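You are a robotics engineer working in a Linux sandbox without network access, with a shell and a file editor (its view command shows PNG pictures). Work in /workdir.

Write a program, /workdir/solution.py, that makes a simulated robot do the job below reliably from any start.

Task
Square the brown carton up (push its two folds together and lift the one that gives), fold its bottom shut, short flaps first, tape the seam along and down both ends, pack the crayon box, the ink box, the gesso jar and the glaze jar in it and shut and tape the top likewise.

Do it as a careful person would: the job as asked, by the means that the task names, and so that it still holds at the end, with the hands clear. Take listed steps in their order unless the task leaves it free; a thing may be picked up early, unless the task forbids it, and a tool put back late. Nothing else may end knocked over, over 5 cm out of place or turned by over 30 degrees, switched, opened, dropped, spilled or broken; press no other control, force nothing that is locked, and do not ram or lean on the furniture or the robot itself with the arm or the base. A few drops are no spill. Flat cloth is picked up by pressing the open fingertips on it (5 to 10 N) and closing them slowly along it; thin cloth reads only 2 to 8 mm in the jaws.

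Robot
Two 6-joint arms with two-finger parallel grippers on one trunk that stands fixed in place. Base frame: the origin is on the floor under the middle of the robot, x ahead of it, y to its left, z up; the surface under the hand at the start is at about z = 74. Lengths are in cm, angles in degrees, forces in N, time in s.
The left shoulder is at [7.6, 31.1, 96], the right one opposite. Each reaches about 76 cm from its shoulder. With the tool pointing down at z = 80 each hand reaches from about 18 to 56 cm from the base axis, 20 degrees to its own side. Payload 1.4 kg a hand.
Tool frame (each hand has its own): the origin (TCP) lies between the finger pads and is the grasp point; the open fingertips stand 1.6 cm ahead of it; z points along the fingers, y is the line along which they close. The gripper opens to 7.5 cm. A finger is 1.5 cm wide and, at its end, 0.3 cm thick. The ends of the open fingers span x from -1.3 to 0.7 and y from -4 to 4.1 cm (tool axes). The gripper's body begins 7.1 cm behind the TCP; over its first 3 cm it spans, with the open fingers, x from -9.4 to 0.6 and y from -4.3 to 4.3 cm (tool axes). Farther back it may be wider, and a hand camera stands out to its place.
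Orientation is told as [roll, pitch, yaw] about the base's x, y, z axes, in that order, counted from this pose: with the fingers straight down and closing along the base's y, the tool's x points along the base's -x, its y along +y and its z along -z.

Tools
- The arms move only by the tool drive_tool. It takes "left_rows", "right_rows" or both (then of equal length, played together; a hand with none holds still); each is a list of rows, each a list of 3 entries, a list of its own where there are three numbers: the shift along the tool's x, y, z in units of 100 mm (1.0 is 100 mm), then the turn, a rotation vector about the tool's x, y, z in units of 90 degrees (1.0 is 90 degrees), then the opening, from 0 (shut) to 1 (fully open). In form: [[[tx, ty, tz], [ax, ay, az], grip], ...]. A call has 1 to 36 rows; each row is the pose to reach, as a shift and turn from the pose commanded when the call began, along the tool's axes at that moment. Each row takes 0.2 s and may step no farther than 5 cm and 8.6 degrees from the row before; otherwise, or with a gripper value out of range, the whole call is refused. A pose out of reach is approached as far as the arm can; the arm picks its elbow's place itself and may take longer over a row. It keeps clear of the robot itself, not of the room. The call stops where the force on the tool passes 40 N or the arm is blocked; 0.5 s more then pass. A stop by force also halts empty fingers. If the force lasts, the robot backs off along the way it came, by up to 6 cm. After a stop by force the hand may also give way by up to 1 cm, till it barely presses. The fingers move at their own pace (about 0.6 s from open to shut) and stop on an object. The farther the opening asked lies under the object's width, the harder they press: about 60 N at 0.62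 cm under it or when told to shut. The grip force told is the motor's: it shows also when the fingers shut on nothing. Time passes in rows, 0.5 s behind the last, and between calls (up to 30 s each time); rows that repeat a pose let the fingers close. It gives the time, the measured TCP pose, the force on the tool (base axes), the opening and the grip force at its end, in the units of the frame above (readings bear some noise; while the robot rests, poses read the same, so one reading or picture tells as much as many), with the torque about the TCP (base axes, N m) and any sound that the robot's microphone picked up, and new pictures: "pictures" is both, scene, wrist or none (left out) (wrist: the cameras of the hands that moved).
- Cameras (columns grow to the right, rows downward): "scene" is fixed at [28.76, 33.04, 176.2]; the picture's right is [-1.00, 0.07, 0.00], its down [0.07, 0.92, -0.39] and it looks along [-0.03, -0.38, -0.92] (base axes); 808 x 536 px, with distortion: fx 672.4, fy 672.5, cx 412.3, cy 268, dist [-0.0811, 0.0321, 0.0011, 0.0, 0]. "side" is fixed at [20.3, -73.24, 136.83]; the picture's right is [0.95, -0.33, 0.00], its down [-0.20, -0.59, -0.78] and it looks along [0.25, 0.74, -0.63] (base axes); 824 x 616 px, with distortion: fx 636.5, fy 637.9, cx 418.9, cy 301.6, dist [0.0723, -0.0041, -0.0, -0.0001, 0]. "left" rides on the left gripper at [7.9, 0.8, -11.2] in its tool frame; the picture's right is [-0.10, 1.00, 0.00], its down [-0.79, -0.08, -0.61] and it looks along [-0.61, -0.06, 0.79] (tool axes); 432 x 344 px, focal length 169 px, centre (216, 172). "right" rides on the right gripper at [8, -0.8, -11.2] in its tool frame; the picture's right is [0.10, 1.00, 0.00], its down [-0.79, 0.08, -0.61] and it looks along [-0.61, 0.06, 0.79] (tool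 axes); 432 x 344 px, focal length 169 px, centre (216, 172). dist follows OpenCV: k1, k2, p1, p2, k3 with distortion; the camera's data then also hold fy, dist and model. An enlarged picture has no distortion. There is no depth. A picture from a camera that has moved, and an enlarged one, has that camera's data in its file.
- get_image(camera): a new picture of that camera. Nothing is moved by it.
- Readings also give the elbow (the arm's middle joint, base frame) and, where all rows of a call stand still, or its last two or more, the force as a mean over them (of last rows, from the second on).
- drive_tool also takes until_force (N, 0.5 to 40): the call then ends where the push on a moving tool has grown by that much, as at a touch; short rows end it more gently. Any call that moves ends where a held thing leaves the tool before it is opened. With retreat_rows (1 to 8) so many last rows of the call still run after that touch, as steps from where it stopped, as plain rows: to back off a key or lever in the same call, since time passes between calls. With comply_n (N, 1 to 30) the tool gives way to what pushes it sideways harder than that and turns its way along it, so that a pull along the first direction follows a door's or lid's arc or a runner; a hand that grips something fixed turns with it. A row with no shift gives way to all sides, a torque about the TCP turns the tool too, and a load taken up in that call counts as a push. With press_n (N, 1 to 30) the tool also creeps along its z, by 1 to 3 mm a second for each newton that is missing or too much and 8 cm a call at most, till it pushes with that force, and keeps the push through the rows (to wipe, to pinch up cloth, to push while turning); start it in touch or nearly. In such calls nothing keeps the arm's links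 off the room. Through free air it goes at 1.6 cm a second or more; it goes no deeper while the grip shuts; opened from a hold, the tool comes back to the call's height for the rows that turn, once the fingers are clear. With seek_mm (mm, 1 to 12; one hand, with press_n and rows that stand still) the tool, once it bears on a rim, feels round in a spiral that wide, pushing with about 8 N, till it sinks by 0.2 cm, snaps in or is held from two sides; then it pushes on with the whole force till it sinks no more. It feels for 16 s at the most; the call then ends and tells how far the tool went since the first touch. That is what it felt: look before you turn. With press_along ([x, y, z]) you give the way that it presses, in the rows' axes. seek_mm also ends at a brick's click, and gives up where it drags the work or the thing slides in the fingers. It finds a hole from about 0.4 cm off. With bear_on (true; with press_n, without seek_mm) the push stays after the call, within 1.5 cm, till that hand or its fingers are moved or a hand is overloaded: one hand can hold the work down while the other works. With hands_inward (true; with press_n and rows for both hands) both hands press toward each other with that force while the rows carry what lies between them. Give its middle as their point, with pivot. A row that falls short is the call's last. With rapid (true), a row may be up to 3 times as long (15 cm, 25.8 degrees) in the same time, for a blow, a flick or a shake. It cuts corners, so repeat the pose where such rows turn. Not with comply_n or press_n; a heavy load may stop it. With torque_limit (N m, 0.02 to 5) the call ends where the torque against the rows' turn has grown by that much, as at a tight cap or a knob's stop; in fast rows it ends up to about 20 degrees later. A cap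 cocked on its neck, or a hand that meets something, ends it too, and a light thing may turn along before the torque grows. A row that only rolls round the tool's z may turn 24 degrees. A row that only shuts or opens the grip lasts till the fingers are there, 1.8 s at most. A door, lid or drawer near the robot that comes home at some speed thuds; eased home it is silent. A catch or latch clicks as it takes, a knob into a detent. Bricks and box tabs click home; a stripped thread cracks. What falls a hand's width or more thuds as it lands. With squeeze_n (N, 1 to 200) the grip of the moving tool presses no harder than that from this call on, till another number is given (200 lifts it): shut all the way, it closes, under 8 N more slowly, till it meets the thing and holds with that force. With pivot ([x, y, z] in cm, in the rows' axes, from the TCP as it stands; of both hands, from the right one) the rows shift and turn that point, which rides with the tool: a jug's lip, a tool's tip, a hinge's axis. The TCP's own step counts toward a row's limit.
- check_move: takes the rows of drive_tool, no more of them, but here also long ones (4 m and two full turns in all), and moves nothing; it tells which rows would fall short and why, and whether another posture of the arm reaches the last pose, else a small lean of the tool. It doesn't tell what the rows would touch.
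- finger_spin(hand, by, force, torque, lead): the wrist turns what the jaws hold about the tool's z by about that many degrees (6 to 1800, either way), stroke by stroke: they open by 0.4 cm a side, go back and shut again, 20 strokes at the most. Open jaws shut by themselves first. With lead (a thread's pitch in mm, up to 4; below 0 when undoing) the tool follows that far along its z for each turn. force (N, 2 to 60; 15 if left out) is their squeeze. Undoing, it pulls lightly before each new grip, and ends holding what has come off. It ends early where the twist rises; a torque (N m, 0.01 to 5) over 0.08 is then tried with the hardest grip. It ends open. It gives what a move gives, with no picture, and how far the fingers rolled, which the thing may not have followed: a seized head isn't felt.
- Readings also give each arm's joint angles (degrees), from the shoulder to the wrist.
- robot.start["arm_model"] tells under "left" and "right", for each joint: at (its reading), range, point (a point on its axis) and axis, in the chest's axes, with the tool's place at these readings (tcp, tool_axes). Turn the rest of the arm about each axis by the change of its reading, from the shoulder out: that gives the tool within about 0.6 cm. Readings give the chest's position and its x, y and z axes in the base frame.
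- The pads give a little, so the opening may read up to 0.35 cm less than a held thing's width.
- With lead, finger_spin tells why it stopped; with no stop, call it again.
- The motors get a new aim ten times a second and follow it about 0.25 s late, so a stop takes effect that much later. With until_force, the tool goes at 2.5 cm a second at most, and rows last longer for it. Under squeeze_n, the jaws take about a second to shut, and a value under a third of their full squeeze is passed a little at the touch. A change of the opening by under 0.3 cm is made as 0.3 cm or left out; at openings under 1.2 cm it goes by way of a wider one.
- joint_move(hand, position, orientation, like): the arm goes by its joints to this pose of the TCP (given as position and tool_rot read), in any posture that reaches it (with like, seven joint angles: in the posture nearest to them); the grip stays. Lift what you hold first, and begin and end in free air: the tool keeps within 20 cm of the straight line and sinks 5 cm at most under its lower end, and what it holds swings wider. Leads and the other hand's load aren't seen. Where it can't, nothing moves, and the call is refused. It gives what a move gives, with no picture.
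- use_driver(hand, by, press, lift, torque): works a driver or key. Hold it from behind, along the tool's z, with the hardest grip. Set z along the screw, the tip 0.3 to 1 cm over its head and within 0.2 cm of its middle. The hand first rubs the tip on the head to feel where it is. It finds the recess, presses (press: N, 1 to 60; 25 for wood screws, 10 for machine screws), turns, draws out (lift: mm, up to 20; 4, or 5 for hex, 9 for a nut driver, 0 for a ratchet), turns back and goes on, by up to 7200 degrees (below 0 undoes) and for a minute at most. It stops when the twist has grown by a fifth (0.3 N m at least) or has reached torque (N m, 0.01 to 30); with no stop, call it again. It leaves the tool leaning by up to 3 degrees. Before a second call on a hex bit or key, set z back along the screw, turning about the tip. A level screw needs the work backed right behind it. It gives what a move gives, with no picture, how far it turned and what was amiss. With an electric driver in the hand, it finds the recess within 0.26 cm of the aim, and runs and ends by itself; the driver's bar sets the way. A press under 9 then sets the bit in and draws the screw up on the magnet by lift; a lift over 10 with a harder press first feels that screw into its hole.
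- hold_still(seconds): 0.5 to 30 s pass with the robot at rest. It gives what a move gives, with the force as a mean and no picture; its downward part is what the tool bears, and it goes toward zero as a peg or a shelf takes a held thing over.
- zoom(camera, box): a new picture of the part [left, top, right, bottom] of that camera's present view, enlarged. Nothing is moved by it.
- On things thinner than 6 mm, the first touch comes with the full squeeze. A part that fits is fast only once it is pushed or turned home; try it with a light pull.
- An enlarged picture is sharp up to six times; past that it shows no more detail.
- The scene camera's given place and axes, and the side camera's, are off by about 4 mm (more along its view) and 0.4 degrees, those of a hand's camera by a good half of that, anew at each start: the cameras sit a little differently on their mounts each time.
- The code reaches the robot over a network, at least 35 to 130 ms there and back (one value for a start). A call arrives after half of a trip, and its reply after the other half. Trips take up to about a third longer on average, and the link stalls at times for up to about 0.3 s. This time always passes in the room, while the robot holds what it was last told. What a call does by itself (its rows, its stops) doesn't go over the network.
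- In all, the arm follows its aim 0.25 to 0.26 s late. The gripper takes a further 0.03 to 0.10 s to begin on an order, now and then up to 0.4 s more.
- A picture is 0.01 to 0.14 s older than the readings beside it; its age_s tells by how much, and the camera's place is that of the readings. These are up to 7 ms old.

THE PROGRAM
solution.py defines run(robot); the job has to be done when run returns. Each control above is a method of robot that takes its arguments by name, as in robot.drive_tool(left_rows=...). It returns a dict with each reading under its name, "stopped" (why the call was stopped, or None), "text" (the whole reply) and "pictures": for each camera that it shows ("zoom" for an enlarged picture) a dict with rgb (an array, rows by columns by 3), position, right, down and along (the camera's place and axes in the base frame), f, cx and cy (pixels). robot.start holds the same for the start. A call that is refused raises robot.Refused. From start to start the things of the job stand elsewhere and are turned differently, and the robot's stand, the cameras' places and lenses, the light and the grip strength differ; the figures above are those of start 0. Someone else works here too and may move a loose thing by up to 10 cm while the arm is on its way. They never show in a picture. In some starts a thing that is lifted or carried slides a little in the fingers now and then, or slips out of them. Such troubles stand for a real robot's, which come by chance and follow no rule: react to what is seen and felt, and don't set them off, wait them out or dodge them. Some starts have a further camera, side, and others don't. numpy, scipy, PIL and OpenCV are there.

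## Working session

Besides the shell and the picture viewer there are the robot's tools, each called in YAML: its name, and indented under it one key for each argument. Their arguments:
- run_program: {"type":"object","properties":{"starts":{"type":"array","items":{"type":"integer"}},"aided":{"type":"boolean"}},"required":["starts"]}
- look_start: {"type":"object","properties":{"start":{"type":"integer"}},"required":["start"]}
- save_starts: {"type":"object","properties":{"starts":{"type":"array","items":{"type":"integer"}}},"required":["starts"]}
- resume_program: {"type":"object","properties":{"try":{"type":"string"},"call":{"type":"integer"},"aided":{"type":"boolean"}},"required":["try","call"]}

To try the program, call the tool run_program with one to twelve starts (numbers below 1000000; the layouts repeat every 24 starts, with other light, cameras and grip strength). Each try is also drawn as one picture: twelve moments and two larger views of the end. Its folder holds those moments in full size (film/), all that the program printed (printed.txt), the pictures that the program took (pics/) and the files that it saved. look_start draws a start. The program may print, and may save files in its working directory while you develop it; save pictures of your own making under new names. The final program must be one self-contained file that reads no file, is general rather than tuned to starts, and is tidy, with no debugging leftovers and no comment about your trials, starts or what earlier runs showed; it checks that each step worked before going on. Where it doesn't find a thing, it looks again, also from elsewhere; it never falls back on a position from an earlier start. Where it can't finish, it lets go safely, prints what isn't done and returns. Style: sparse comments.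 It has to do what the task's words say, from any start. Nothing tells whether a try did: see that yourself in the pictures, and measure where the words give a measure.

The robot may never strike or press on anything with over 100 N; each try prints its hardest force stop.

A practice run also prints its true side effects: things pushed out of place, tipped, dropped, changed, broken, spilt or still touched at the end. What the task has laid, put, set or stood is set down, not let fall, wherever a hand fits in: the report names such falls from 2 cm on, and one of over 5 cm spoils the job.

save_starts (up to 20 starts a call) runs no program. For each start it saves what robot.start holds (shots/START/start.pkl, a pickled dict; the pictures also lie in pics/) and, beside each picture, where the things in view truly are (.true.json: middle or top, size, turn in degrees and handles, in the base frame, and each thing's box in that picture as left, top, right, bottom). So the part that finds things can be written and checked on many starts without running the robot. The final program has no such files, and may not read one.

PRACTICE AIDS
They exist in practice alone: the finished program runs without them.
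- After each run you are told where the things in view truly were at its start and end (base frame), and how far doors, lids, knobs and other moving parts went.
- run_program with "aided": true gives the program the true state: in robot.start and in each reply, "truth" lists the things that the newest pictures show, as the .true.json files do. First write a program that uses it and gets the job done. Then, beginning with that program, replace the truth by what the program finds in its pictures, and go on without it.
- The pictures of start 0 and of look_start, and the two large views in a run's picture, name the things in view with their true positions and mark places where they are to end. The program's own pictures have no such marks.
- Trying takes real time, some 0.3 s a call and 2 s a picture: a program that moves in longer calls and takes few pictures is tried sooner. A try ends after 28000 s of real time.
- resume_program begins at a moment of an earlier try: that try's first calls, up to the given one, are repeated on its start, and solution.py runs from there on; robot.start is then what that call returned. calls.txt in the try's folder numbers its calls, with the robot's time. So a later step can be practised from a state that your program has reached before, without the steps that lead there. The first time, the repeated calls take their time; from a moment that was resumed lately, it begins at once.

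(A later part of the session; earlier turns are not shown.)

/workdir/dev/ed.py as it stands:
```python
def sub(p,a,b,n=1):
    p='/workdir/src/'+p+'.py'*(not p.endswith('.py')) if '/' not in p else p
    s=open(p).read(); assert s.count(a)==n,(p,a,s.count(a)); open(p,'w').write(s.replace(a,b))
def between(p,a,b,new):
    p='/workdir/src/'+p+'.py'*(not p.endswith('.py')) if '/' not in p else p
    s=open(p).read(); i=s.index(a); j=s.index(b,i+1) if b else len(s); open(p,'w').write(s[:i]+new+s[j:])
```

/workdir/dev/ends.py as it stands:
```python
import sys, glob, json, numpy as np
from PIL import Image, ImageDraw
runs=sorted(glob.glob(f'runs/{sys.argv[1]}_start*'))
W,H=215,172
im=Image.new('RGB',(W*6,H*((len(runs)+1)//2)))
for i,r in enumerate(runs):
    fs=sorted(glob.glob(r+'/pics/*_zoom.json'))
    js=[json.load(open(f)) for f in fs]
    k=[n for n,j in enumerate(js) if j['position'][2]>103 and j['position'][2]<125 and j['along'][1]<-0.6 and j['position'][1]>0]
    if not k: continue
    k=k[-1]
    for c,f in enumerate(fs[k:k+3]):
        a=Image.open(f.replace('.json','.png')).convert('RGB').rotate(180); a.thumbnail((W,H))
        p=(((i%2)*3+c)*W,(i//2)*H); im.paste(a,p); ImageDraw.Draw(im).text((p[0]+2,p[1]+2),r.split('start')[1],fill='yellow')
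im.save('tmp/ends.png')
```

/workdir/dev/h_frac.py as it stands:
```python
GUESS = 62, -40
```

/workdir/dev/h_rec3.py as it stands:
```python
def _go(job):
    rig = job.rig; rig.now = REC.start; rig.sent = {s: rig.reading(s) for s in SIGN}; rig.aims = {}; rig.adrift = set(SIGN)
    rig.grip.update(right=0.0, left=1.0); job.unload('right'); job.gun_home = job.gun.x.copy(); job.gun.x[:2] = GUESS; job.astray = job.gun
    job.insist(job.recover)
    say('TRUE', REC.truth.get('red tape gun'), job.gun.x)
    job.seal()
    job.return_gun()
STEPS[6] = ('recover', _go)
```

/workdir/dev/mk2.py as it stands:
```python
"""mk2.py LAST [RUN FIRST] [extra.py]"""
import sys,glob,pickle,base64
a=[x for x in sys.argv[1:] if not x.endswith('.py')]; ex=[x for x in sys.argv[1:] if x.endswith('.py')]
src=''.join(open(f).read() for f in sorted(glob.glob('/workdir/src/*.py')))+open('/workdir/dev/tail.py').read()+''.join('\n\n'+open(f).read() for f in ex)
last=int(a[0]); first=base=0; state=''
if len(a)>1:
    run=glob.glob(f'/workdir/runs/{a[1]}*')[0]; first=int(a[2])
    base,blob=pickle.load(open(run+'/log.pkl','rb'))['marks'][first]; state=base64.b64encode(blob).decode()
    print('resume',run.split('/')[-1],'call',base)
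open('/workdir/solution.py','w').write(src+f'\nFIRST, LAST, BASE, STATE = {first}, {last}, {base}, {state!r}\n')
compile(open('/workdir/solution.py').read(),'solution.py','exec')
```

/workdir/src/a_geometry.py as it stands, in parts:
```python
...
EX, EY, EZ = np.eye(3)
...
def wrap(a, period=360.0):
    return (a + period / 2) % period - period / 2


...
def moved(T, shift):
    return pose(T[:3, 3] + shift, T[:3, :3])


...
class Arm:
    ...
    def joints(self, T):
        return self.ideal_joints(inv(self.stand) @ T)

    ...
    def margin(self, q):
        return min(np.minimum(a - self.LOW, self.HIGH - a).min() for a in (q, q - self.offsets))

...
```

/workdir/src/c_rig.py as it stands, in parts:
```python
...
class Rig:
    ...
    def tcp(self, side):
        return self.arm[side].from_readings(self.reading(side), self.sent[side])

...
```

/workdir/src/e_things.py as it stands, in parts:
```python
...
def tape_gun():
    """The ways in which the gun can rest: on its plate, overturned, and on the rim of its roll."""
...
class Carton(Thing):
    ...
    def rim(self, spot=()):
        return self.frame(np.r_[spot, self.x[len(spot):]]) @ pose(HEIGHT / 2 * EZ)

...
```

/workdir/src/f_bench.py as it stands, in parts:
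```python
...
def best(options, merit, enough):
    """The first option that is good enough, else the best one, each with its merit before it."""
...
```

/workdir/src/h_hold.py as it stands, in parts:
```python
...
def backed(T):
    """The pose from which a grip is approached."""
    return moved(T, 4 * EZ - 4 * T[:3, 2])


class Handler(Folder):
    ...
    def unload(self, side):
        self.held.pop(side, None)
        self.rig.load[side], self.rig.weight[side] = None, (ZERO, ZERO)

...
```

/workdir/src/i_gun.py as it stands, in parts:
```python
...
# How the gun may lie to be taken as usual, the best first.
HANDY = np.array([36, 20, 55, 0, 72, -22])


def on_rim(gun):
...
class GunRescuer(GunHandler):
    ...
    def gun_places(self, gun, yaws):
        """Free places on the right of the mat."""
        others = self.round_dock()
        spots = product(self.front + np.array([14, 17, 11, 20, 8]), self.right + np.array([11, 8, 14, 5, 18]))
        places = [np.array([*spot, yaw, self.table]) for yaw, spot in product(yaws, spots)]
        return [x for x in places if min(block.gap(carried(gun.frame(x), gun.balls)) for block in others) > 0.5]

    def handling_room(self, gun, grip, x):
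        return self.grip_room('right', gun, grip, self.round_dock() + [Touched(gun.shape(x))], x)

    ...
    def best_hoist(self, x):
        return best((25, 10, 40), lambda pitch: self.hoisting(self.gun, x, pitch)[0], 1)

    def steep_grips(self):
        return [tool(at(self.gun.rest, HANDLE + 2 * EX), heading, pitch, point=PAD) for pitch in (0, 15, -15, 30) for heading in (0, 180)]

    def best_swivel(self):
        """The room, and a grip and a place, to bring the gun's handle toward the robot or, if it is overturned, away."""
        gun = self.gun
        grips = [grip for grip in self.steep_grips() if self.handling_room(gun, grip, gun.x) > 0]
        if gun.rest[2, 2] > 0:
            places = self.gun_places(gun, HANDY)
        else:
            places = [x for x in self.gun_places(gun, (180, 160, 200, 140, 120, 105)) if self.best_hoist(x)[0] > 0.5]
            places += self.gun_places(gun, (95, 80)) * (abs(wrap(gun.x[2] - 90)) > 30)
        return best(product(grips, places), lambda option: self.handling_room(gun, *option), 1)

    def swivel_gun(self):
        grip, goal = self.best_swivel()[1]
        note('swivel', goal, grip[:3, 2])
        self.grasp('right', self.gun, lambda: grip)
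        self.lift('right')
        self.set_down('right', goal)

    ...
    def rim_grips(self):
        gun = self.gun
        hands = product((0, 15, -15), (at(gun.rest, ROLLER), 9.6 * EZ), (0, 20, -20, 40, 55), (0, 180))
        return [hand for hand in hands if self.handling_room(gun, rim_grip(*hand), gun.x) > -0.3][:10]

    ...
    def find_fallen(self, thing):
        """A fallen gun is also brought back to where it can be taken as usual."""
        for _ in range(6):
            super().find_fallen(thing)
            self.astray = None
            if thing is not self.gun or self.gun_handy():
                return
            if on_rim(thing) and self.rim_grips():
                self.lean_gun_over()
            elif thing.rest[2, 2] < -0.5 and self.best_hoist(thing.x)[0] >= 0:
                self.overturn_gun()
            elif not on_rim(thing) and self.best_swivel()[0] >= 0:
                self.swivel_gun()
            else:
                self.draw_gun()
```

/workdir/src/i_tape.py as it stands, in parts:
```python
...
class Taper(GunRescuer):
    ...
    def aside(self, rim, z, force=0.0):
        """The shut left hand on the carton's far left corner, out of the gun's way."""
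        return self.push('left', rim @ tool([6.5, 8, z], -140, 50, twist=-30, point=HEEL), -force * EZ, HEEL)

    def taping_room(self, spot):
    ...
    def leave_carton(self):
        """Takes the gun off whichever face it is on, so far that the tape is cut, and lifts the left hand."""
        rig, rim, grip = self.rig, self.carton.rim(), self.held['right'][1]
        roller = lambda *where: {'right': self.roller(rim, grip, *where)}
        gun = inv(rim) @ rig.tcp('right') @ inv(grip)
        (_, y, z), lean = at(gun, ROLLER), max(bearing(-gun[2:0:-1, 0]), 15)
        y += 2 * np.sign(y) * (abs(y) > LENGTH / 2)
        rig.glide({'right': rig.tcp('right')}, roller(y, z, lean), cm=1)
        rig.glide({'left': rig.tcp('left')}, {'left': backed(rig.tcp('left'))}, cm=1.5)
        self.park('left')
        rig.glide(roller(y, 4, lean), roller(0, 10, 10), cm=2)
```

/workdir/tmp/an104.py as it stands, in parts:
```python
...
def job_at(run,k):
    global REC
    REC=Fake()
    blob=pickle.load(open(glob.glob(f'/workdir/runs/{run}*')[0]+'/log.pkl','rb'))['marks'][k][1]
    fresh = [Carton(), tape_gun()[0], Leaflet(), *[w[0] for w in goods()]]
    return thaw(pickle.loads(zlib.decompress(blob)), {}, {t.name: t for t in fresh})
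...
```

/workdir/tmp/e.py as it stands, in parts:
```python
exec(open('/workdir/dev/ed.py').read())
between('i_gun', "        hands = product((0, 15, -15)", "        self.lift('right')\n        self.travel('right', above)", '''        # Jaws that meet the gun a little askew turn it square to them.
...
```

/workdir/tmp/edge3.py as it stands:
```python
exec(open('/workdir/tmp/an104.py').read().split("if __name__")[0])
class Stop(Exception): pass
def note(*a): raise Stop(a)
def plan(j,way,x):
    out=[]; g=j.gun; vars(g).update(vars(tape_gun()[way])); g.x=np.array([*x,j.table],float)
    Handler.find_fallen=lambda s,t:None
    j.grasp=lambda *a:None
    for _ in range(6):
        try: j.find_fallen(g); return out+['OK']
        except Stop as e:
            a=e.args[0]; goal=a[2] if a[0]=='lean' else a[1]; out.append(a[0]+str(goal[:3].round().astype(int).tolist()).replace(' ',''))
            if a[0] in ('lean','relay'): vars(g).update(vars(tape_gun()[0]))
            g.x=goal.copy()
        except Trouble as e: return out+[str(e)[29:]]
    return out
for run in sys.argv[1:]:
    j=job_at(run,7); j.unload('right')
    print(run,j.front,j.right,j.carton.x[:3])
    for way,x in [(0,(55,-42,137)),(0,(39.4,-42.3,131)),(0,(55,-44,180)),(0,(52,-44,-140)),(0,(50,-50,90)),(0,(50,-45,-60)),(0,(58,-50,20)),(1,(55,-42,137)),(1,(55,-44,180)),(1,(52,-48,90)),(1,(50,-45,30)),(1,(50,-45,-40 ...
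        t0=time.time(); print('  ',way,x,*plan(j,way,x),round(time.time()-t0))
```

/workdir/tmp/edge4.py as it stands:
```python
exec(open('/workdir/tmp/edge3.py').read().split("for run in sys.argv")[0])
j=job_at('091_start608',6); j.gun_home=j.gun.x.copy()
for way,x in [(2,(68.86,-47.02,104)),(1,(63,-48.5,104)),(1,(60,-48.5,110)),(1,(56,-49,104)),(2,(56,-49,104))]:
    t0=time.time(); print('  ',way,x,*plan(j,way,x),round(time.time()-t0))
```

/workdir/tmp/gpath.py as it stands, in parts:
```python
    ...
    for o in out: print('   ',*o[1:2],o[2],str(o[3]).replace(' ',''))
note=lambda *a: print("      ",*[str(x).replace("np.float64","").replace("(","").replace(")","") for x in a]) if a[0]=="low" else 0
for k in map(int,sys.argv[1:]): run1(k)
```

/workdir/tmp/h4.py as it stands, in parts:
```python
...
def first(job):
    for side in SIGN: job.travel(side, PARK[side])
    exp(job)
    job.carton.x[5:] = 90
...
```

```bash
cd /workdir; python3 - <<'E'
exec(open('/workdir/dev/ed.py').read())
sub('i_gun','''            places += self.gun_places(gun, (95, 80)) * (abs(wrap(gun.x[2] - 90)) > 30)''','''        # Where the wrist cannot turn it far enough at once, it is laid down crosswise first.
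        places += self.gun_places(gun, [yaw for yaw in (95, 80, 110, -60, -90) if abs(wrap(gun.x[2] - yaw)) > 35])''')
E
sed -n '/def best_swivel/,/def swivel_gun/p' src/i_gun.py; python3 tmp/edge4.py; python3 tmp/edge3.py 091_start600 091_start607 2>&1 | cut -c1-170
```

```text
    def best_swivel(self):
        """The room, and a grip and a place, to bring the gun's handle toward the robot or, if it is overturned, away."""
        gun = self.gun
        grips = [grip for grip in self.steep_grips() if self.handling_room(gun, grip, gun.x) > 0]
        if gun.rest[2, 2] > 0:
            places = self.gun_places(gun, HANDY)
        else:
            places = [x for x in self.gun_places(gun, (180, 160, 200, 140, 120, 105)) if self.best_hoist(x)[0] > 0.5]
        # Where the wrist cannot turn it far enough at once, it is laid down crosswise first.
        places += self.gun_places(gun, [yaw for yaw in (95, 80, 110, -60, -90) if abs(wrap(gun.x[2] - yaw)) > 35])
        return best(product(grips, places), lambda option: self.handling_room(gun, *option), 1)

    def swivel_gun(self):
   2 (68.86, -47.02, 104) draw[46,-45,124] lean[52,-55,180] draw[49,-52,180] swivel[49,-49,55] OK 2
   1 (63, -48.5, 104) draw[46,-45,104] relay[52,-52,36] OK 1
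   1 (60, -48.5, 110) draw[46,-49,90] swivel[46,-49,120] relay[52,-52,36] OK 2
   1 (56, -49, 104) draw[46,-45,104] relay[52,-52,36] OK 1
   2 (56, -49, 104) draw[46,-45,124] lean[52,-55,180] draw[49,-52,180] swivel[49,-49,55] OK 2
091_start600 23.0 -53.0 [ 36.85 -21.85  34.7 ]
   0 (55, -42, 137) draw[34,-45,137] swivel[40,-42,36] OK 0
   0 (39.4, -42.3, 131) swivel[40,-42,36] OK 0
   0 (55, -44, 180) draw[37,-48,180] swivel[31,-42,36] OK 0
   0 (52, -44, -140) draw[34,-48,-160] draw[34,-48,-160] draw[34,-48,-160] draw[34,-48,-160] draw[34,-48,-160] draw[34,-48,-160] 1
   0 (50, -50, 90) draw the tape gun nearer 0
   0 (50, -45, -60) draw[34,-45,-60] swivel[40,-42,36] OK 0
   0 (58, -50, 20) OK 0
   1 (55, -42, 137) draw[31,-42,137] relay[40,-42,36] OK 0
   1 (55, -44, 180) draw[37,-48,180] relay[40,-42,36] OK 0
   1 (52, -48, 90) swivel[31,-45,160] relay[40,-42,36] OK 1
   1 (50, -45, 30) swivel[31,-42,140] relay[40,-42,36] OK 1
   1 (50, -45, -40) draw[43,-48,-20] draw[43,-48,-20] draw[43,-48,-20] draw[43,-48,-20] draw[43,-48,-20] draw[43,-48,-20] 3
   2 (58.2, -49, 127.5) lean[37,-48,-150] draw[34,-48,-170] draw[34,-48,-170] draw[34,-48,-170] draw[34,-48,-170] draw[34,-48,-170] 1
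   2 (50, -45, 30) lean[37,-45,-22] swivel[40,-42,36] OK 1
091_start607 27.0 -57.0 [ 39.85 -16.05  44.4 ]
   0 (55, -42, 137) draw[41,-46,137] swivel[41,-46,36] OK 0
   0 (39.4, -42.3, 131) swivel[41,-46,36] OK 0
   0 (55, -44, 180) draw[41,-49,180] swivel[41,-46,36] OK 0
   0 (52, -44, -140) draw[41,-46,-140] swivel[41,-46,36] OK 0
   0 (50, -50, 90) swivel[35,-46,36] OK 0
   0 (50, -45, -60) draw[41,-46,-60] swivel[41,-46,36] OK 0
   0 (58, -50, 20) OK 0
   1 (55, -42, 137) swivel[44,-49,160] relay[41,-46,36] OK 1
   1 (55, -44, 180) draw[38,-46,180] relay[41,-46,36] OK 1
   1 (52, -48, 90) swivel[35,-46,140] relay[41,-46,36] OK 1
   1 (50, -45, 30) swivel[35,-39,120] relay[41,-46,36] OK 1
   1 (50, -45, -40) draw[44,-49,-20] swivel[41,-52,-60] draw[47,-49,-40] draw[44,-49,-20] swivel[41,-52,-60] draw[47,-49,-40] 6
   2 (58.2, -49, 127.5) lean[44,-52,180] swivel[41,-46,36] OK 1
   2 (50, -45, 30) lean[44,-39,0] OK 1
```

```bash
cd /workdir; cat > tmp/t600.py <<'E'
exec(open('/workdir/tmp/an104.py').read().split("if __name__")[0])
j=job_at('091_start600',7); j.unload('right'); g=j.gun
for way,x in ((0,(34,-48,-160)),(0,(34,-48,-170)),(0,(50,-50,90))):
    vars(g).update(vars(tape_gun()[way])); g.x=np.array([*x,j.table],float)
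    G=j.steep_grips(); print(x,[round(j.handling_room(g,q,g.x),1) for q in G])
    for yaw in (*HANDY,95,80,110,-60,-90):
        P=j.gun_places(g,[yaw]); print('   ',yaw,len(P),[round(max([j.handling_room(g,q,p) for p in P],default=-99),1) for q in G])
E
python3 tmp/t600.py | sed 's/np.float64//g'
```

```text
(34, -48, -160) [-8.6, -1.6, -10.7, -0.6, -7.3, -3.0, -13.0, 1.0]
    36 3 [1.0, 1.0, 1.0, 1.0, -0.0, 1.0, 1.0, -0.1]
    20 12 [1.0, 1.0, 1.0, 1.0, -0.0, 1.0, 1.0, -2.5]
    55 0 [-99, -99, -99, -99, -99, -99, -99, -99]
    0 13 [1.0, -1.9, 1.0, -5.5, -0.0, -1.9, 1.0, -9.4]
    72 0 [-99, -99, -99, -99, -99, -99, -99, -99]
    -22 8 [1.0, -13.6, 1.0, -16.2, -0.0, -10.8, -0.5, -18.0]
    95 0 [-99, -99, -99, -99, -99, -99, -99, -99]
    80 0 [-99, -99, -99, -99, -99, -99, -99, -99]
    110 0 [-99, -99, -99, -99, -99, -99, -99, -99]
    -60 5 [1.0, -2.9, 0.2, -7.6, -0.0, -2.2, -1.3, -10.9]
    -90 0 [-99, -99, -99, -99, -99, -99, -99, -99]
(34, -48, -170) [-11.6, -1.3, -13.3, -0.1, -10.6, -3.0, -15.1, 1.0]
    36 3 [1.0, 1.0, 1.0, 1.0, -0.0, 1.0, 1.0, -0.1]
    20 12 [1.0, 1.0, 1.0, 1.0, -0.0, 1.0, 1.0, -2.5]
    55 0 [-99, -99, -99, -99, -99, -99, -99, -99]
    0 13 [1.0, -1.9, 1.0, -5.5, -0.0, -1.9, 1.0, -9.4]
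    72 0 [-99, -99, -99, -99, -99, -99, -99, -99]
    -22 8 [1.0, -13.6, 1.0, -16.2, -0.0, -10.8, -0.5, -18.0]
    95 0 [-99, -99, -99, -99, -99, -99, -99, -99]
    80 0 [-99, -99, -99, -99, -99, -99, -99, -99]
    110 0 [-99, -99, -99, -99, -99, -99, -99, -99]
    -60 5 [1.0, -2.9, 0.2, -7.6, -0.0, -2.2, -1.3, -10.9]
    -90 0 [-99, -99, -99, -99, -99, -99, -99, -99]
(50, -50, 90) [-8.7, -20.8, -20.0, -11.1, -0.4, -33.2, -35.8, -0.3]
    36 3 [1.0, 1.0, 1.0, 1.0, -0.0, 1.0, 1.0, -0.1]
    20 12 [1.0, 1.0, 1.0, 1.0, -0.0, 1.0, 1.0, -2.5]
    55 0 [-99, -99, -99, -99, -99, -99, -99, -99]
    0 13 [1.0, -1.9, 1.0, -5.5, -0.0, -1.9, 1.0, -9.4]
    72 0 [-99, -99, -99, -99, -99, -99, -99, -99]
    -22 8 [1.0, -13.6, 1.0, -16.2, -0.0, -10.8, -0.5, -18.0]
    95 0 [-99, -99, -99, -99, -99, -99, -99, -99]
    80 0 [-99, -99, -99, -99, -99, -99, -99, -99]
    110 0 [-99, -99, -99, -99, -99, -99, -99, -99]
    -60 5 [1.0, -2.9, 0.2, -7.6, -0.0, -2.2, -1.3, -10.9]
    -90 0 [-99, -99, -99, -99, -99, -99, -99, -99]
```

```bash
cd /workdir; python3 - <<'E'
exec(open('/workdir/dev/ed.py').read())
between('i_gun','''        grips = [grip for grip in self.steep_grips() if''','''    def swivel_gun(self):''','''        grips = [grip for grip in self.steep_grips() if self.handling_room(gun, grip, gun.x) > TIGHT]
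        plan = lambda places: best(product(grips, places), lambda option: self.handling_room(gun, *option), 1)
        if gun.rest[2, 2] > 0:
            return plan(self.gun_places(gun, HANDY))
        room, option = plan([x for x in self.gun_places(gun, (180, 160, 200, 140, 120, 105)) if self.best_hoist(x)[0] > 0.5])
        # Where the wrist cannot turn it that far at once, it is laid down part of the way round.
        return (room, option) if room > TIGHT else plan(self.gun_places(gun, [yaw for yaw in (95, 80, 55, 36) if abs(wrap(gun.x[2] - yaw)) > 35]))

''')
sub('i_gun','''self.best_swivel()[0] >= 0:''','''self.best_swivel()[0] > TIGHT:''')
sub('i_gun','''HANDY = np.array([36, 20, 55, 0, 72, -22])
''','''HANDY = np.array([36, 20, 55, 0, 72, -22])
TIGHT = -0.5
''')
sub('i_gun','''gun.x) > -0.3][:10]''','''gun.x) > TIGHT][:10]''')
E
python3 tmp/edge4.py; python3 tmp/edge3.py 091_start600 091_start607 091_start605 2>&1 | cut -c1-170 | grep -v "OK"
```

```text
   2 (68.86, -47.02, 104) draw[46,-45,124] lean[52,-55,180] draw[49,-52,180] swivel[49,-49,55] OK 2
   1 (63, -48.5, 104) draw[46,-45,104] relay[52,-52,36] OK 1
   1 (60, -48.5, 110) draw[46,-49,90] swivel[46,-49,120] relay[52,-52,36] OK 2
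   1 (56, -49, 104) draw[46,-45,104] relay[52,-52,36] OK 1
   2 (56, -49, 104) draw[46,-45,124] lean[52,-55,180] draw[49,-52,180] swivel[49,-49,55] OK 2
091_start600 23.0 -53.0 [ 36.85 -21.85  34.7 ]
091_start607 27.0 -57.0 [ 39.85 -16.05  44.4 ]
091_start605 28.0 -53.0 [ 39.9  -16.45  44.85]
```

```bash
cd /workdir; python3 dev/mk2.py 6 091_start608 6 dev/h_frac.py dev/h_rec3.py; sed -i -E 's/^FIRST, LAST, BASE, STATE = 6, 6, [0-9]+,/FIRST, LAST, BASE, STATE = 6, 6, 185,/' solution.py; tail -1 solution.py | cut -c1-60
```

```text
resume 091_start608 call 144
FIRST, LAST, BASE, STATE = 6, 6, 185, 'eJzVWXlcE9e3D4SAK+BSr
```

resume_program:
  try: "091_start608"
  call: 185

```text
start 608: the program ran to its end; ended at 897 s after 145 calls; force stops 0; side effects: none; picture: runs/092_start608/film.png
truly, at the start (base frame, cm): brown carton middle [54.0, -18.5, 74.2], turned -90.0 degrees; crayon box middle [53.5, 2.5, 75.2], turned -87.0 degrees; brown carton inside top [49.5, -18.5, 82.3], turned -90.0 degrees; ink box middle [65.6, 0.9, 75.8], turned -54.0 degrees; gesso jar middle [45.6, -1.1, 76.0], turned -52.0 degrees; glaze jar middle [45.2, 9.5, 76.0], turned -74.0 degrees; brown carton back bottom flap middle [44.9, -34.5, 75.1], turned to 0.0 degrees (shut 90.0, open 0.0); brown carton front bottom flap middle [44.9, -18.5, 74.2], turned to 0.0 degrees (shut 90.0, open 0.0); brown carton left bottom flap middle [45.3, -15.5, 74.8], turned to 0.0 degrees (shut 90.0, open 0.0); brown carton right bottom flap middle [45.2, -37.5, 74.5], turned to -0.0 degrees (shut 90.0, open 0.0); brown carton back wall middle [54.0, -34.5, 75.1], turned to 178.0 degrees (shut 90.0, open 0.0); brown carton left wall middle [54.0, -15.5, 74.8], turned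 to 2.0 degrees (shut 90.0, open 0.0); brown carton right wall middle [54.0, -37.5, 74.5], turned to 2.0 degrees (shut 90.0, open 0.0); brown carton back top flap middle [63.1, -34.5, 75.1], turned to 0.0 degrees (shut 90.0, open 0.0); brown carton front top flap middle [63.1, -18.5, 74.2], turned to 0.0 degrees (shut 90.0, open 0.0); brown carton left top flap middle [62.7, -15.5, 74.8], turned to 0.0 degrees (shut 90.0, open 0.0)
truly, at the end (base frame, cm): brown carton middle [40.7, -26.9, 87.1], turned -45.0 degrees; crayon box middle [53.5, 2.5, 75.2], turned -87.0 degrees; brown carton inside top [46.5, -21.1, 91.6], turned -45.0 degrees; ink box middle [65.6, 0.9, 75.8], turned -54.0 degrees; gesso jar middle [45.6, -0.8, 76.0], turned -54.0 degrees; glaze jar middle [45.2, 9.5, 76.0], turned -74.0 degrees; brown carton front bottom flap middle [43.6, -24.0, 92.2], turned to 90.2 degrees (shut 90.0, open 0.0); brown carton front top flap middle [40.7, -26.8, 78.0], turned to 0.8 degrees (shut 90.0, open 0.0); brown carton right bottom flap middle [51.8, -26.3, 91.8], turned to 90.0 degrees (shut 90.0, open 0.0); red tape gun middle [56.1, -55.9, 76.9], turned 1.0 degrees; brown carton right wall middle [54.6, -29.3, 87.1], turned to 87.6 degrees (shut 90.0, open 0.0); brown carton left bottom flap middle [41.6, -16.4, 91.8], turned to 90.0 degrees (shut 90.0, open 0.0); easel top rail middle [55.0, -69.5, 74.7], turned 0.0 degrees
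truly, parts that move: brown carton back bottom flap turns from 90 (shut) to 0 (open) degrees: 0 at the start, -1.2 to 90.3 on the way, 90.3 at the end; brown carton front bottom flap turns from 90 (shut) to 0 (open) degrees: 0 at the start, -0.7 to 90.3 on the way, 90.2 at the end; brown carton left bottom flap turns from 90 (shut) to 0 (open) degrees: 0 at the start, 0 to 123.3 on the way, 90 at the end; brown carton right bottom flap turns from 90 (shut) to 0 (open) degrees: -0 at the start, -0 to 117.7 on the way, 90 at the end; brown carton back wall turns from 90 (shut) to 0 (open) degrees: 178 at the start, 45 to 178 on the way, 92.4 at the end; brown carton left wall turns from 90 (shut) to 0 (open) degrees: 2 at the start, 2 to 135 on the way, 87.6 at the end; brown carton right wall turns from 90 (shut) to 0 (open) degrees: 2 at the start, 2 to 135 on the way, 87.6 at the end; brown carton back top flap turns from 90 (shut) to 0 (open) degrees: 0 at the start, 0 to 2.4 on the way, 0.6 at the end
ok 330 896 476
```

```bash
cd /workdir; cut -c1-230 runs/092_start608/notes.txt | head -50
```

```text
#185 t458 == 6 recover
#190 t465   poor fit tape gun [ 68.95 -47.25  93.6   73.6 ] 0.15
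#190 t465   poor fit tape gun [ 68.95 -47.3  108.4   73.6 ] 0.15
#190 t465    . fallen [(array([ 68.95, -47.25,  93.6 ,  73.6 ]), 0.15187965233730266), (array([ 68.95, -47.3 , 108.4 ,  73.6 ]), 0.14813804367377248), (array([ 68.85, -47.  , 104.  ,  73.6 ]), 0.5665300963508428)]
#190 t465    . draw [ 46.  -45.  124.   73.6]
#193 t487   see tape gun [ 68.85 -47.05 104.    73.6 ] q 0.44 2
#201 t506   poor fit tape gun [ 64.65 -46.9   77.2   73.6 ] 0.16
#201 t506   poor fit tape gun [ 56.55 -48.5  123.6   73.6 ] 0.15
#201 t506    . fallen [(array([ 64.65, -46.9 ,  77.2 ,  73.6 ]), 0.16195263318181946), (array([ 64.65, -46.8 , 107.2 ,  73.6 ]), 0.6083907354151684), (array([ 56.55, -48.5 , 123.6 ,  73.6 ]), 0.1490788070299373)]
#201 t506    . draw [ 46.  -45.  107.2  73.6]
#204 t533   see tape gun [ 64.65 -46.9  107.    73.6 ] q 0.67 2
#212 t552   poor fit tape gun [ 44.4 -44.9 219.6  73.6] 0.20
#212 t552   poor fit tape gun [ 41.5  -43.95 284.8   73.6 ] 0.16
#212 t552    . fallen [(array([ 44.4, -44.9, 219.6,  73.6]), 0.19520492406242473), (array([ 44.35, -45.05, 102.  ,  73.6 ]), 0.6178181835122201), (array([ 41.5 , -43.95, 284.8 ,  73.6 ]), 0.16359150038178893)]
#216 t580   see tape gun [ 44.35 -45.05 101.8   73.6 ] q 0.74 1
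#221 t589    . relay [ 52.  -52.   36.   73.6] 25
#233 t625   poor fit tape gun [ 52.   -52.85  56.    73.6 ] 0.25
#233 t625   poor fit tape gun [ 53.85 -54.65  44.4   73.6 ] 0.14
#233 t625    . fallen [(array([ 52.15, -52.8 ,  35.4 ,  73.6 ]), 0.7017155782328124), (array([ 52.  , -52.85,  56.  ,  73.6 ]), 0.2507521520501589), (array([ 53.85, -54.65,  44.4 ,  73.6 ]), 0.13875836029066618)]
#233 t625 TRUE None [ 52.15 -52.8   35.4   73.6 ]
#233 t625    . make room -5.75 [ 46. -22.  50.] 2.22
#238 t666   see carton [ 46.55 -21.5   53.3   73.6   91.    42.    70.    42.    74.  ] q 0.35 3 {}
#238 t666    . stances [ 46. -22.  50.] ((30, 30), 40, 0) ((45, 45), 48, 0.85)
#248 t690   see carton [ 46.45 -21.3   44.45  73.6   90.8   42.    70.    42.    74.  ] q 0.37 3 {}
#252 t704   see tape gun [ 52.1  -52.85  35.8   73.6 ] q 0.70 2
#263 t729   poor fit carton [ 46.25 -21.5   47.15  73.6   93.8   42.    70.    42.    74.  ] 0.24
#266 t733   see carton [ 46.3  -21.35  44.3   73.6   91.    42.    70.    42.    74.  ] q 0.34 2 {}
#270 t740    . gauge [ 0.15  0.05  0.05  0.    0.    2.55 -0.4 ] [0.69 0.02 0.91] 3
#273 t748    . hold [-0.2   5.12  0.12]
#275 t753    . set [-13.56  -6.95] 
#276 t756    . rolled [-13.02  -0.76] rip, rip
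#278 t763    . set [-10.05   1.03] rip
#279 t767    . rolled [-3.59  1.04] rip, rip
#282 t775    . hold [6.38 8.8  0.19]
#284 t788    . rolled [9.79 1.55] rip, rip, rip, riprip, rip
#286 t794    . set [12.07 -1.54] rip
#287 t797    . rolled [11.99 -6.57] rip
#292 t804    . cut 8 snap
#293 t805 PRINT Trying again: a pose is out of reach of the left arm.
#306 t835   poor fit tape gun [ 52.1 -53.   54.4  73.6] 0.26
#306 t835   poor fit tape gun [ 53.8 -55.   37.8  73.6] 0.15
#306 t835    . fallen [(array([ 52.25, -52.95,  33.6 ,  73.6 ]), 0.6878483725617222), (array([ 52.1, -53. ,  54.4,  73.6]), 0.25847889288222486), (array([ 53.8, -55. ,  37.8,  73.6]), 0.1455175911344025)]
#311 t863   see carton [ 46.45 -21.65  47.15  73.6   92.8   90.    90.    90.    90.  ] q 0.35 3 {}
#313 t869   poor fit carton [ 46.35 -21.85  47.15  73.6   93.2   90.    90.    90.    90.  ] 0.00
#313 t869    . tape [0.76 0.75 0.73 0.76 0.73 0.7  0.73 0.82 0.8   nan  nan]
#317 t878   see tape gun [ 52.25 -53.    33.6   73.6 ] q 0.62 2
#328 t892   see tape gun [ 59.55 -55.15   1.    73.6 ] q 0.68 2
```

```bash
cd /workdir; cat > tmp/t608b.py <<'E'
exec(open('/workdir/tmp/an104.py').read().split("if __name__")[0])
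j=job_at('092_start608',7); c=j.carton; c.x[:3]=46.3,-21.35,44.3
arm=j.rig.arm['left']; print(arm.LOW,arm.HIGH)
T=j.aside(c.rim(),0.2)
for n,P in (('on',T),('backed',backed(T)),('up',moved(T,5*EZ)),('up3',moved(T,3*EZ)),('back',moved(T,-4*T[:3,2]))):
    q=arm.joints(P); print(n,q,arm.margin(q))
for yaw in (40,44.3,47,50,53): print(yaw,[round(float(j.taping_room(np.array([x,y,yaw]))),1) for x,y in ((46,-22),(46.5,-21.4),(45,-22),(45,-20.5))])
E
python3 tmp/t608b.py; grep -n "def make_room" -A16 src/g_fold.py; grep -n "TAPING" src/*.py | head -3; grep -h "make room" runs/0[7-9]*/notes.txt | cut -c1-100 | head -30
```

```text
[-148.  -88.   24.  -88.    2. -118.] [173. 118. 175.  88. 178. 118.]
on [ 35.28  54.62  44.88  50.07  48.27 -18.59] 20.749975075629784
backed [ 32.29  57.02  24.59  70.35  46.8  -22.13] 0.4642961358924609
up [ 35.28  64.61  13.38  71.58  48.27 -18.58] -10.74720429121505
up3 [ 35.28  56.92  33.67  58.98  48.27 -18.59] 9.545649093971996
back [ 32.28  50.91  45.47  55.58  46.8  -22.13] 21.344750836565197
40 [-7.2, -7.6, -5.0, 0.5]
44.3 [2.3, 1.7, 3.8, 3.3]
47 [3.8, 3.8, 3.8, 3.8]
50 [2.2, 1.6, 3.8, 3.8]
53 [-5.3, -5.6, 0.4, 2.9]
142:    def make_room(self, room, place, least):
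143-        """Moves the carton until it stands square and has enough room(spot)."""
144-        for _ in range(3):
145-            here = room(self.carton.x[:3]) if abs(self.carton.x[4] - 90) < 9 else -np.inf
146-            spots = self.ranked(room, *place) if here < least else []
147-            if not spots or room(spots[0]) < here + 0.5:
148-                return
149-            note('make room', here, spots[0], room(spots[0]))
150-            self.turn(spots, False)
151-            self.inspect()
152-
153-    def fold_short_flaps(self):
154-        """Bends both short flaps in at once, so that the carton stays put, and far enough for them to stay there."""
155-        rig, carton = self.rig, self.carton
156-        self.make_room(self.folding_room(self.neighbours(carton)), FOLDING, 0.2)
157-        first, last, rest = min(carton.x[5 + flap] for flap in SHORT), 122, 70
158-
src/g_fold.py:11:FOLDING, TAPING, PACKING = ((44, -18), (0, 8)), ((41, -16), (45, 50, 40, 35)), ((39, -21), (10, 15, 20))
src/i_tape.py:52:        return choose(self.spots(False, *TAPING), room, 1, 'tape the carton')
src/i_tape.py:84:        self.make_room(self.taping_room, TAPING, -1)
#115 t295    . make room -5.63 [ 46. -19.   0.] 4.13
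#164 t430    . make room -4.49 [ 46. -19.   0.] 4.13
#415 t942    . make room -1.94 [ 45.  -14.5   0. ] 1.02
#399 t916    . make room -0.80 [ 45. -16.   0.] 1.23
#460 t1035    . make room -0.06 [ 46.  -17.5   0. ] 1.38
#488 t1128    . make room -1.35 [ 45. -16.   0.] 1.23
#233 t625    . make room -5.75 [ 46. -22.  50.] 2.22
```

```bash
cd /workdir; python3 - <<'E'
exec(open('/workdir/dev/ed.py').read())
sub('i_tape','''{'left': backed(rig.tcp('left'))}''','''{'left': moved(backed(rig.tcp('left')), -EZ)}''')
E
python3 dev/mk2.py 13 091_start611 12
```

```text
resume 091_start611 call 346
```

resume_program:
  try: "091_start611"
  call: 346

```text
start 611: the program ran to its end; ended at 964 s after 92 calls; force stops 0; side effects: none; picture: runs/093_start611/film.png
truly, at the start (base frame, cm): crayon box middle [49.1, 6.5, 75.2], turned -94.0 degrees; brown carton inside top [37.8, -17.1, 82.3], turned -70.0 degrees; ink box middle [59.7, 10.7, 75.8], turned -24.0 degrees; gesso jar middle [39.1, 5.7, 76.0], turned -86.0 degrees; glaze jar middle [39.4, 14.0, 76.0], turned -21.0 degrees; brown carton left bottom flap middle [32.7, -15.8, 74.8], turned to 0.0 degrees (shut 90.0, open 0.0); brown carton front bottom flap middle [33.4, -18.7, 74.2], turned to 0.0 degrees (shut 90.0, open 0.0); brown carton left wall middle [40.9, -12.8, 74.8], turned to 2.0 degrees (shut 90.0, open 0.0); brown carton left top flap middle [49.1, -9.8, 74.8], turned to 0.0 degrees (shut 90.0, open 0.0); brown carton back bottom flap middle [38.8, -33.8, 75.1], turned to 0.0 degrees (shut 90.0, open 0.0); brown carton front top flap middle [50.5, -12.5, 74.2], turned to 0.0 degrees (shut 90.0, open 0.0); brown carton back wall middle [47.4, -30.6, 75.1], turned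 to 178.0 degrees (shut 90.0, open 0.0); brown carton right bottom flap middle [40.2, -36.5, 74.5], turned to -0.0 degrees (shut 90.0, open 0.0); brown carton right wall middle [48.5, -33.5, 74.5], turned to 2.0 degrees (shut 90.0, open 0.0); brown carton back top flap middle [56.0, -27.5, 75.1], turned to 0.0 degrees (shut 90.0, open 0.0); brown carton right top flap middle [56.7, -30.5, 74.5], turned to -0.0 degrees (shut 90.0, open 0.0)
truly, at the end (base frame, cm): brown carton middle [49.4, -18.8, 79.2], turned -81.0 degrees; crayon box middle [43.8, -14.8, 75.9], turned 96.0 degrees; brown carton inside top [41.4, -20.1, 74.8], turned -81.0 degrees; ink box middle [37.8, -15.6, 76.5], turned 101.0 degrees; gesso jar middle [45.4, -23.3, 76.7], turned -160.0 degrees; glaze jar middle [39.8, -27.4, 76.7], turned -104.0 degrees; brown carton front top flap middle [49.4, -18.8, 88.4], turned to 0.8 degrees (shut 90.0, open 0.0); brown carton back top flap middle [33.3, -21.6, 88.4], turned to -0.3 degrees (shut 90.0, open 0.0); brown carton right top flap middle [43.2, -31.3, 88.0], turned to -1.5 degrees (shut 90.0, open 0.0); brown carton left top flap middle [39.5, -9.0, 88.0], turned to -1.5 degrees (shut 90.0, open 0.0); brown carton back wall middle [33.3, -21.6, 79.2], turned to 90.3 degrees (shut 90.0, open 0.0); brown carton right wall middle [43.2, -31.2, 79.2], turned to 89.7 degrees (shut 90.0, open 0.0); brown carton left wall middle [39.5, -9.1, 79.2], turned to 89.7 degrees (shut 90.0, open 0.0); brown carton front bottom flap middle [45.4, -19.5, 74.2], turned to 90.0 degrees (shut 90.0, open 0.0); brown carton right bottom flap middle [42.5, -27.2, 74.5], turned to 89.7 degrees (shut 90.0, open 0.0); brown carton back bottom flap middle [37.3, -20.9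, 74.2], turned to 90.0 degrees (shut 90.0, open 0.0)
truly, parts that move: brown carton left bottom flap turns from 90 (shut) to 0 (open) degrees: 0 at the start, 0 to 116.3 on the way, 89.7 at the end; brown carton front bottom flap turns from 90 (shut) to 0 (open) degrees: 0 at the start, -1 to 90.3 on the way, 90 at the end; brown carton left wall turns from 90 (shut) to 0 (open) degrees: 2 at the start, 2 to 135 on the way, 89.7 at the end; brown carton left top flap turns from 90 (shut) to 0 (open) degrees: 0 at the start, -1.5 to 1.7 on the way, -1.5 at the end; brown carton back bottom flap turns from 90 (shut) to 0 (open) degrees: 0 at the start, -1 to 90.3 on the way, 90 at the end; brown carton front top flap turns from 90 (shut) to 0 (open) degrees: 0 at the start, -0.7 to 4 on the way, 0.8 at the end; brown carton back wall turns from 90 (shut) to 0 (open) degrees: 178 at the start, 45 to 178 on the way, 90.3 at the end; brown carton right bottom flap turns from 90 (shut) to 0 (open) degrees: -0 at the start, -0 to 117.2 on the way, 89.7 at the end
ok 438 964 113
```

```bash
cd /workdir; cut -c1-200 runs/093_start611/notes.txt | grep -v " down "; python3 dev/ends.py 091; cat dev/final.py
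```

```text
#346 t815 == 12 pack the gesso jar
#348 t815   see gesso jar [38.6  5.5  0.  73.9] q 0.85 2
#352 t819   see gesso jar [38.75  5.6   0.   73.9 ] q 0.84 2
#357 t827 PRINT Trying again: the fingers missed the gesso jar.
#365 t839   poor fit gesso jar [ 27.15   4.2  -13.    73.9 ] 0.19
#365 t839    . fallen [(array([38.3 , -4.45,  0.  , 73.9 ]), 0.6536121305837688), (array([ 27.15,   4.2 , -13.  ,  73.9 ]), 0.11393603076737543)]
#368 t839   see gesso jar [38.3  -4.45  0.   73.9 ] q 0.80 3
#372 t848   see gesso jar [38.3  -4.45  0.   73.9 ] q 0.79 2
#388 t878   see gesso jar [  41.05    2.95 -340.     73.9 ] q 0.84 2
#397 t892   see carton [ 41.   -20.25  10.    73.9   90.2    0.     0.     0.     0.  ] q 0.47 2 {}
#410 t920    . inside gesso jar 0.84 18.25
#410 t920 == 13 pack the glaze jar
#412 t920   see glaze jar [38.9  13.75  0.   73.9 ] q 0.87 2
#416 t924   see glaze jar [38.95 13.75  0.   73.9 ] q 0.79 2
#425 t939   see carton [ 40.9 -20.4  10.   73.9  91.    0.    0.    0.    0. ] q 0.56 1 {}
#438 t964    . inside glaze jar 0.88 9.00
"""Builds the clean solution.py."""
import glob,re,ast
parts=[open(f).read().strip('\n') for f in sorted(glob.glob('/workdir/src/*.py'))]
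src='\n\n\n'.join(parts)+'\n'
src=re.sub(r'(?m)^ *note(\(| = ).*\n','',src)
src=re.sub(r'\n{4,}','\n\n\n',src)
assert 'note' not in src
ast.parse(src)
open('/workdir/solution.py','w').write(src)
print(len(src.splitlines()),'lines; longest',max(map(len,src.splitlines())))
```

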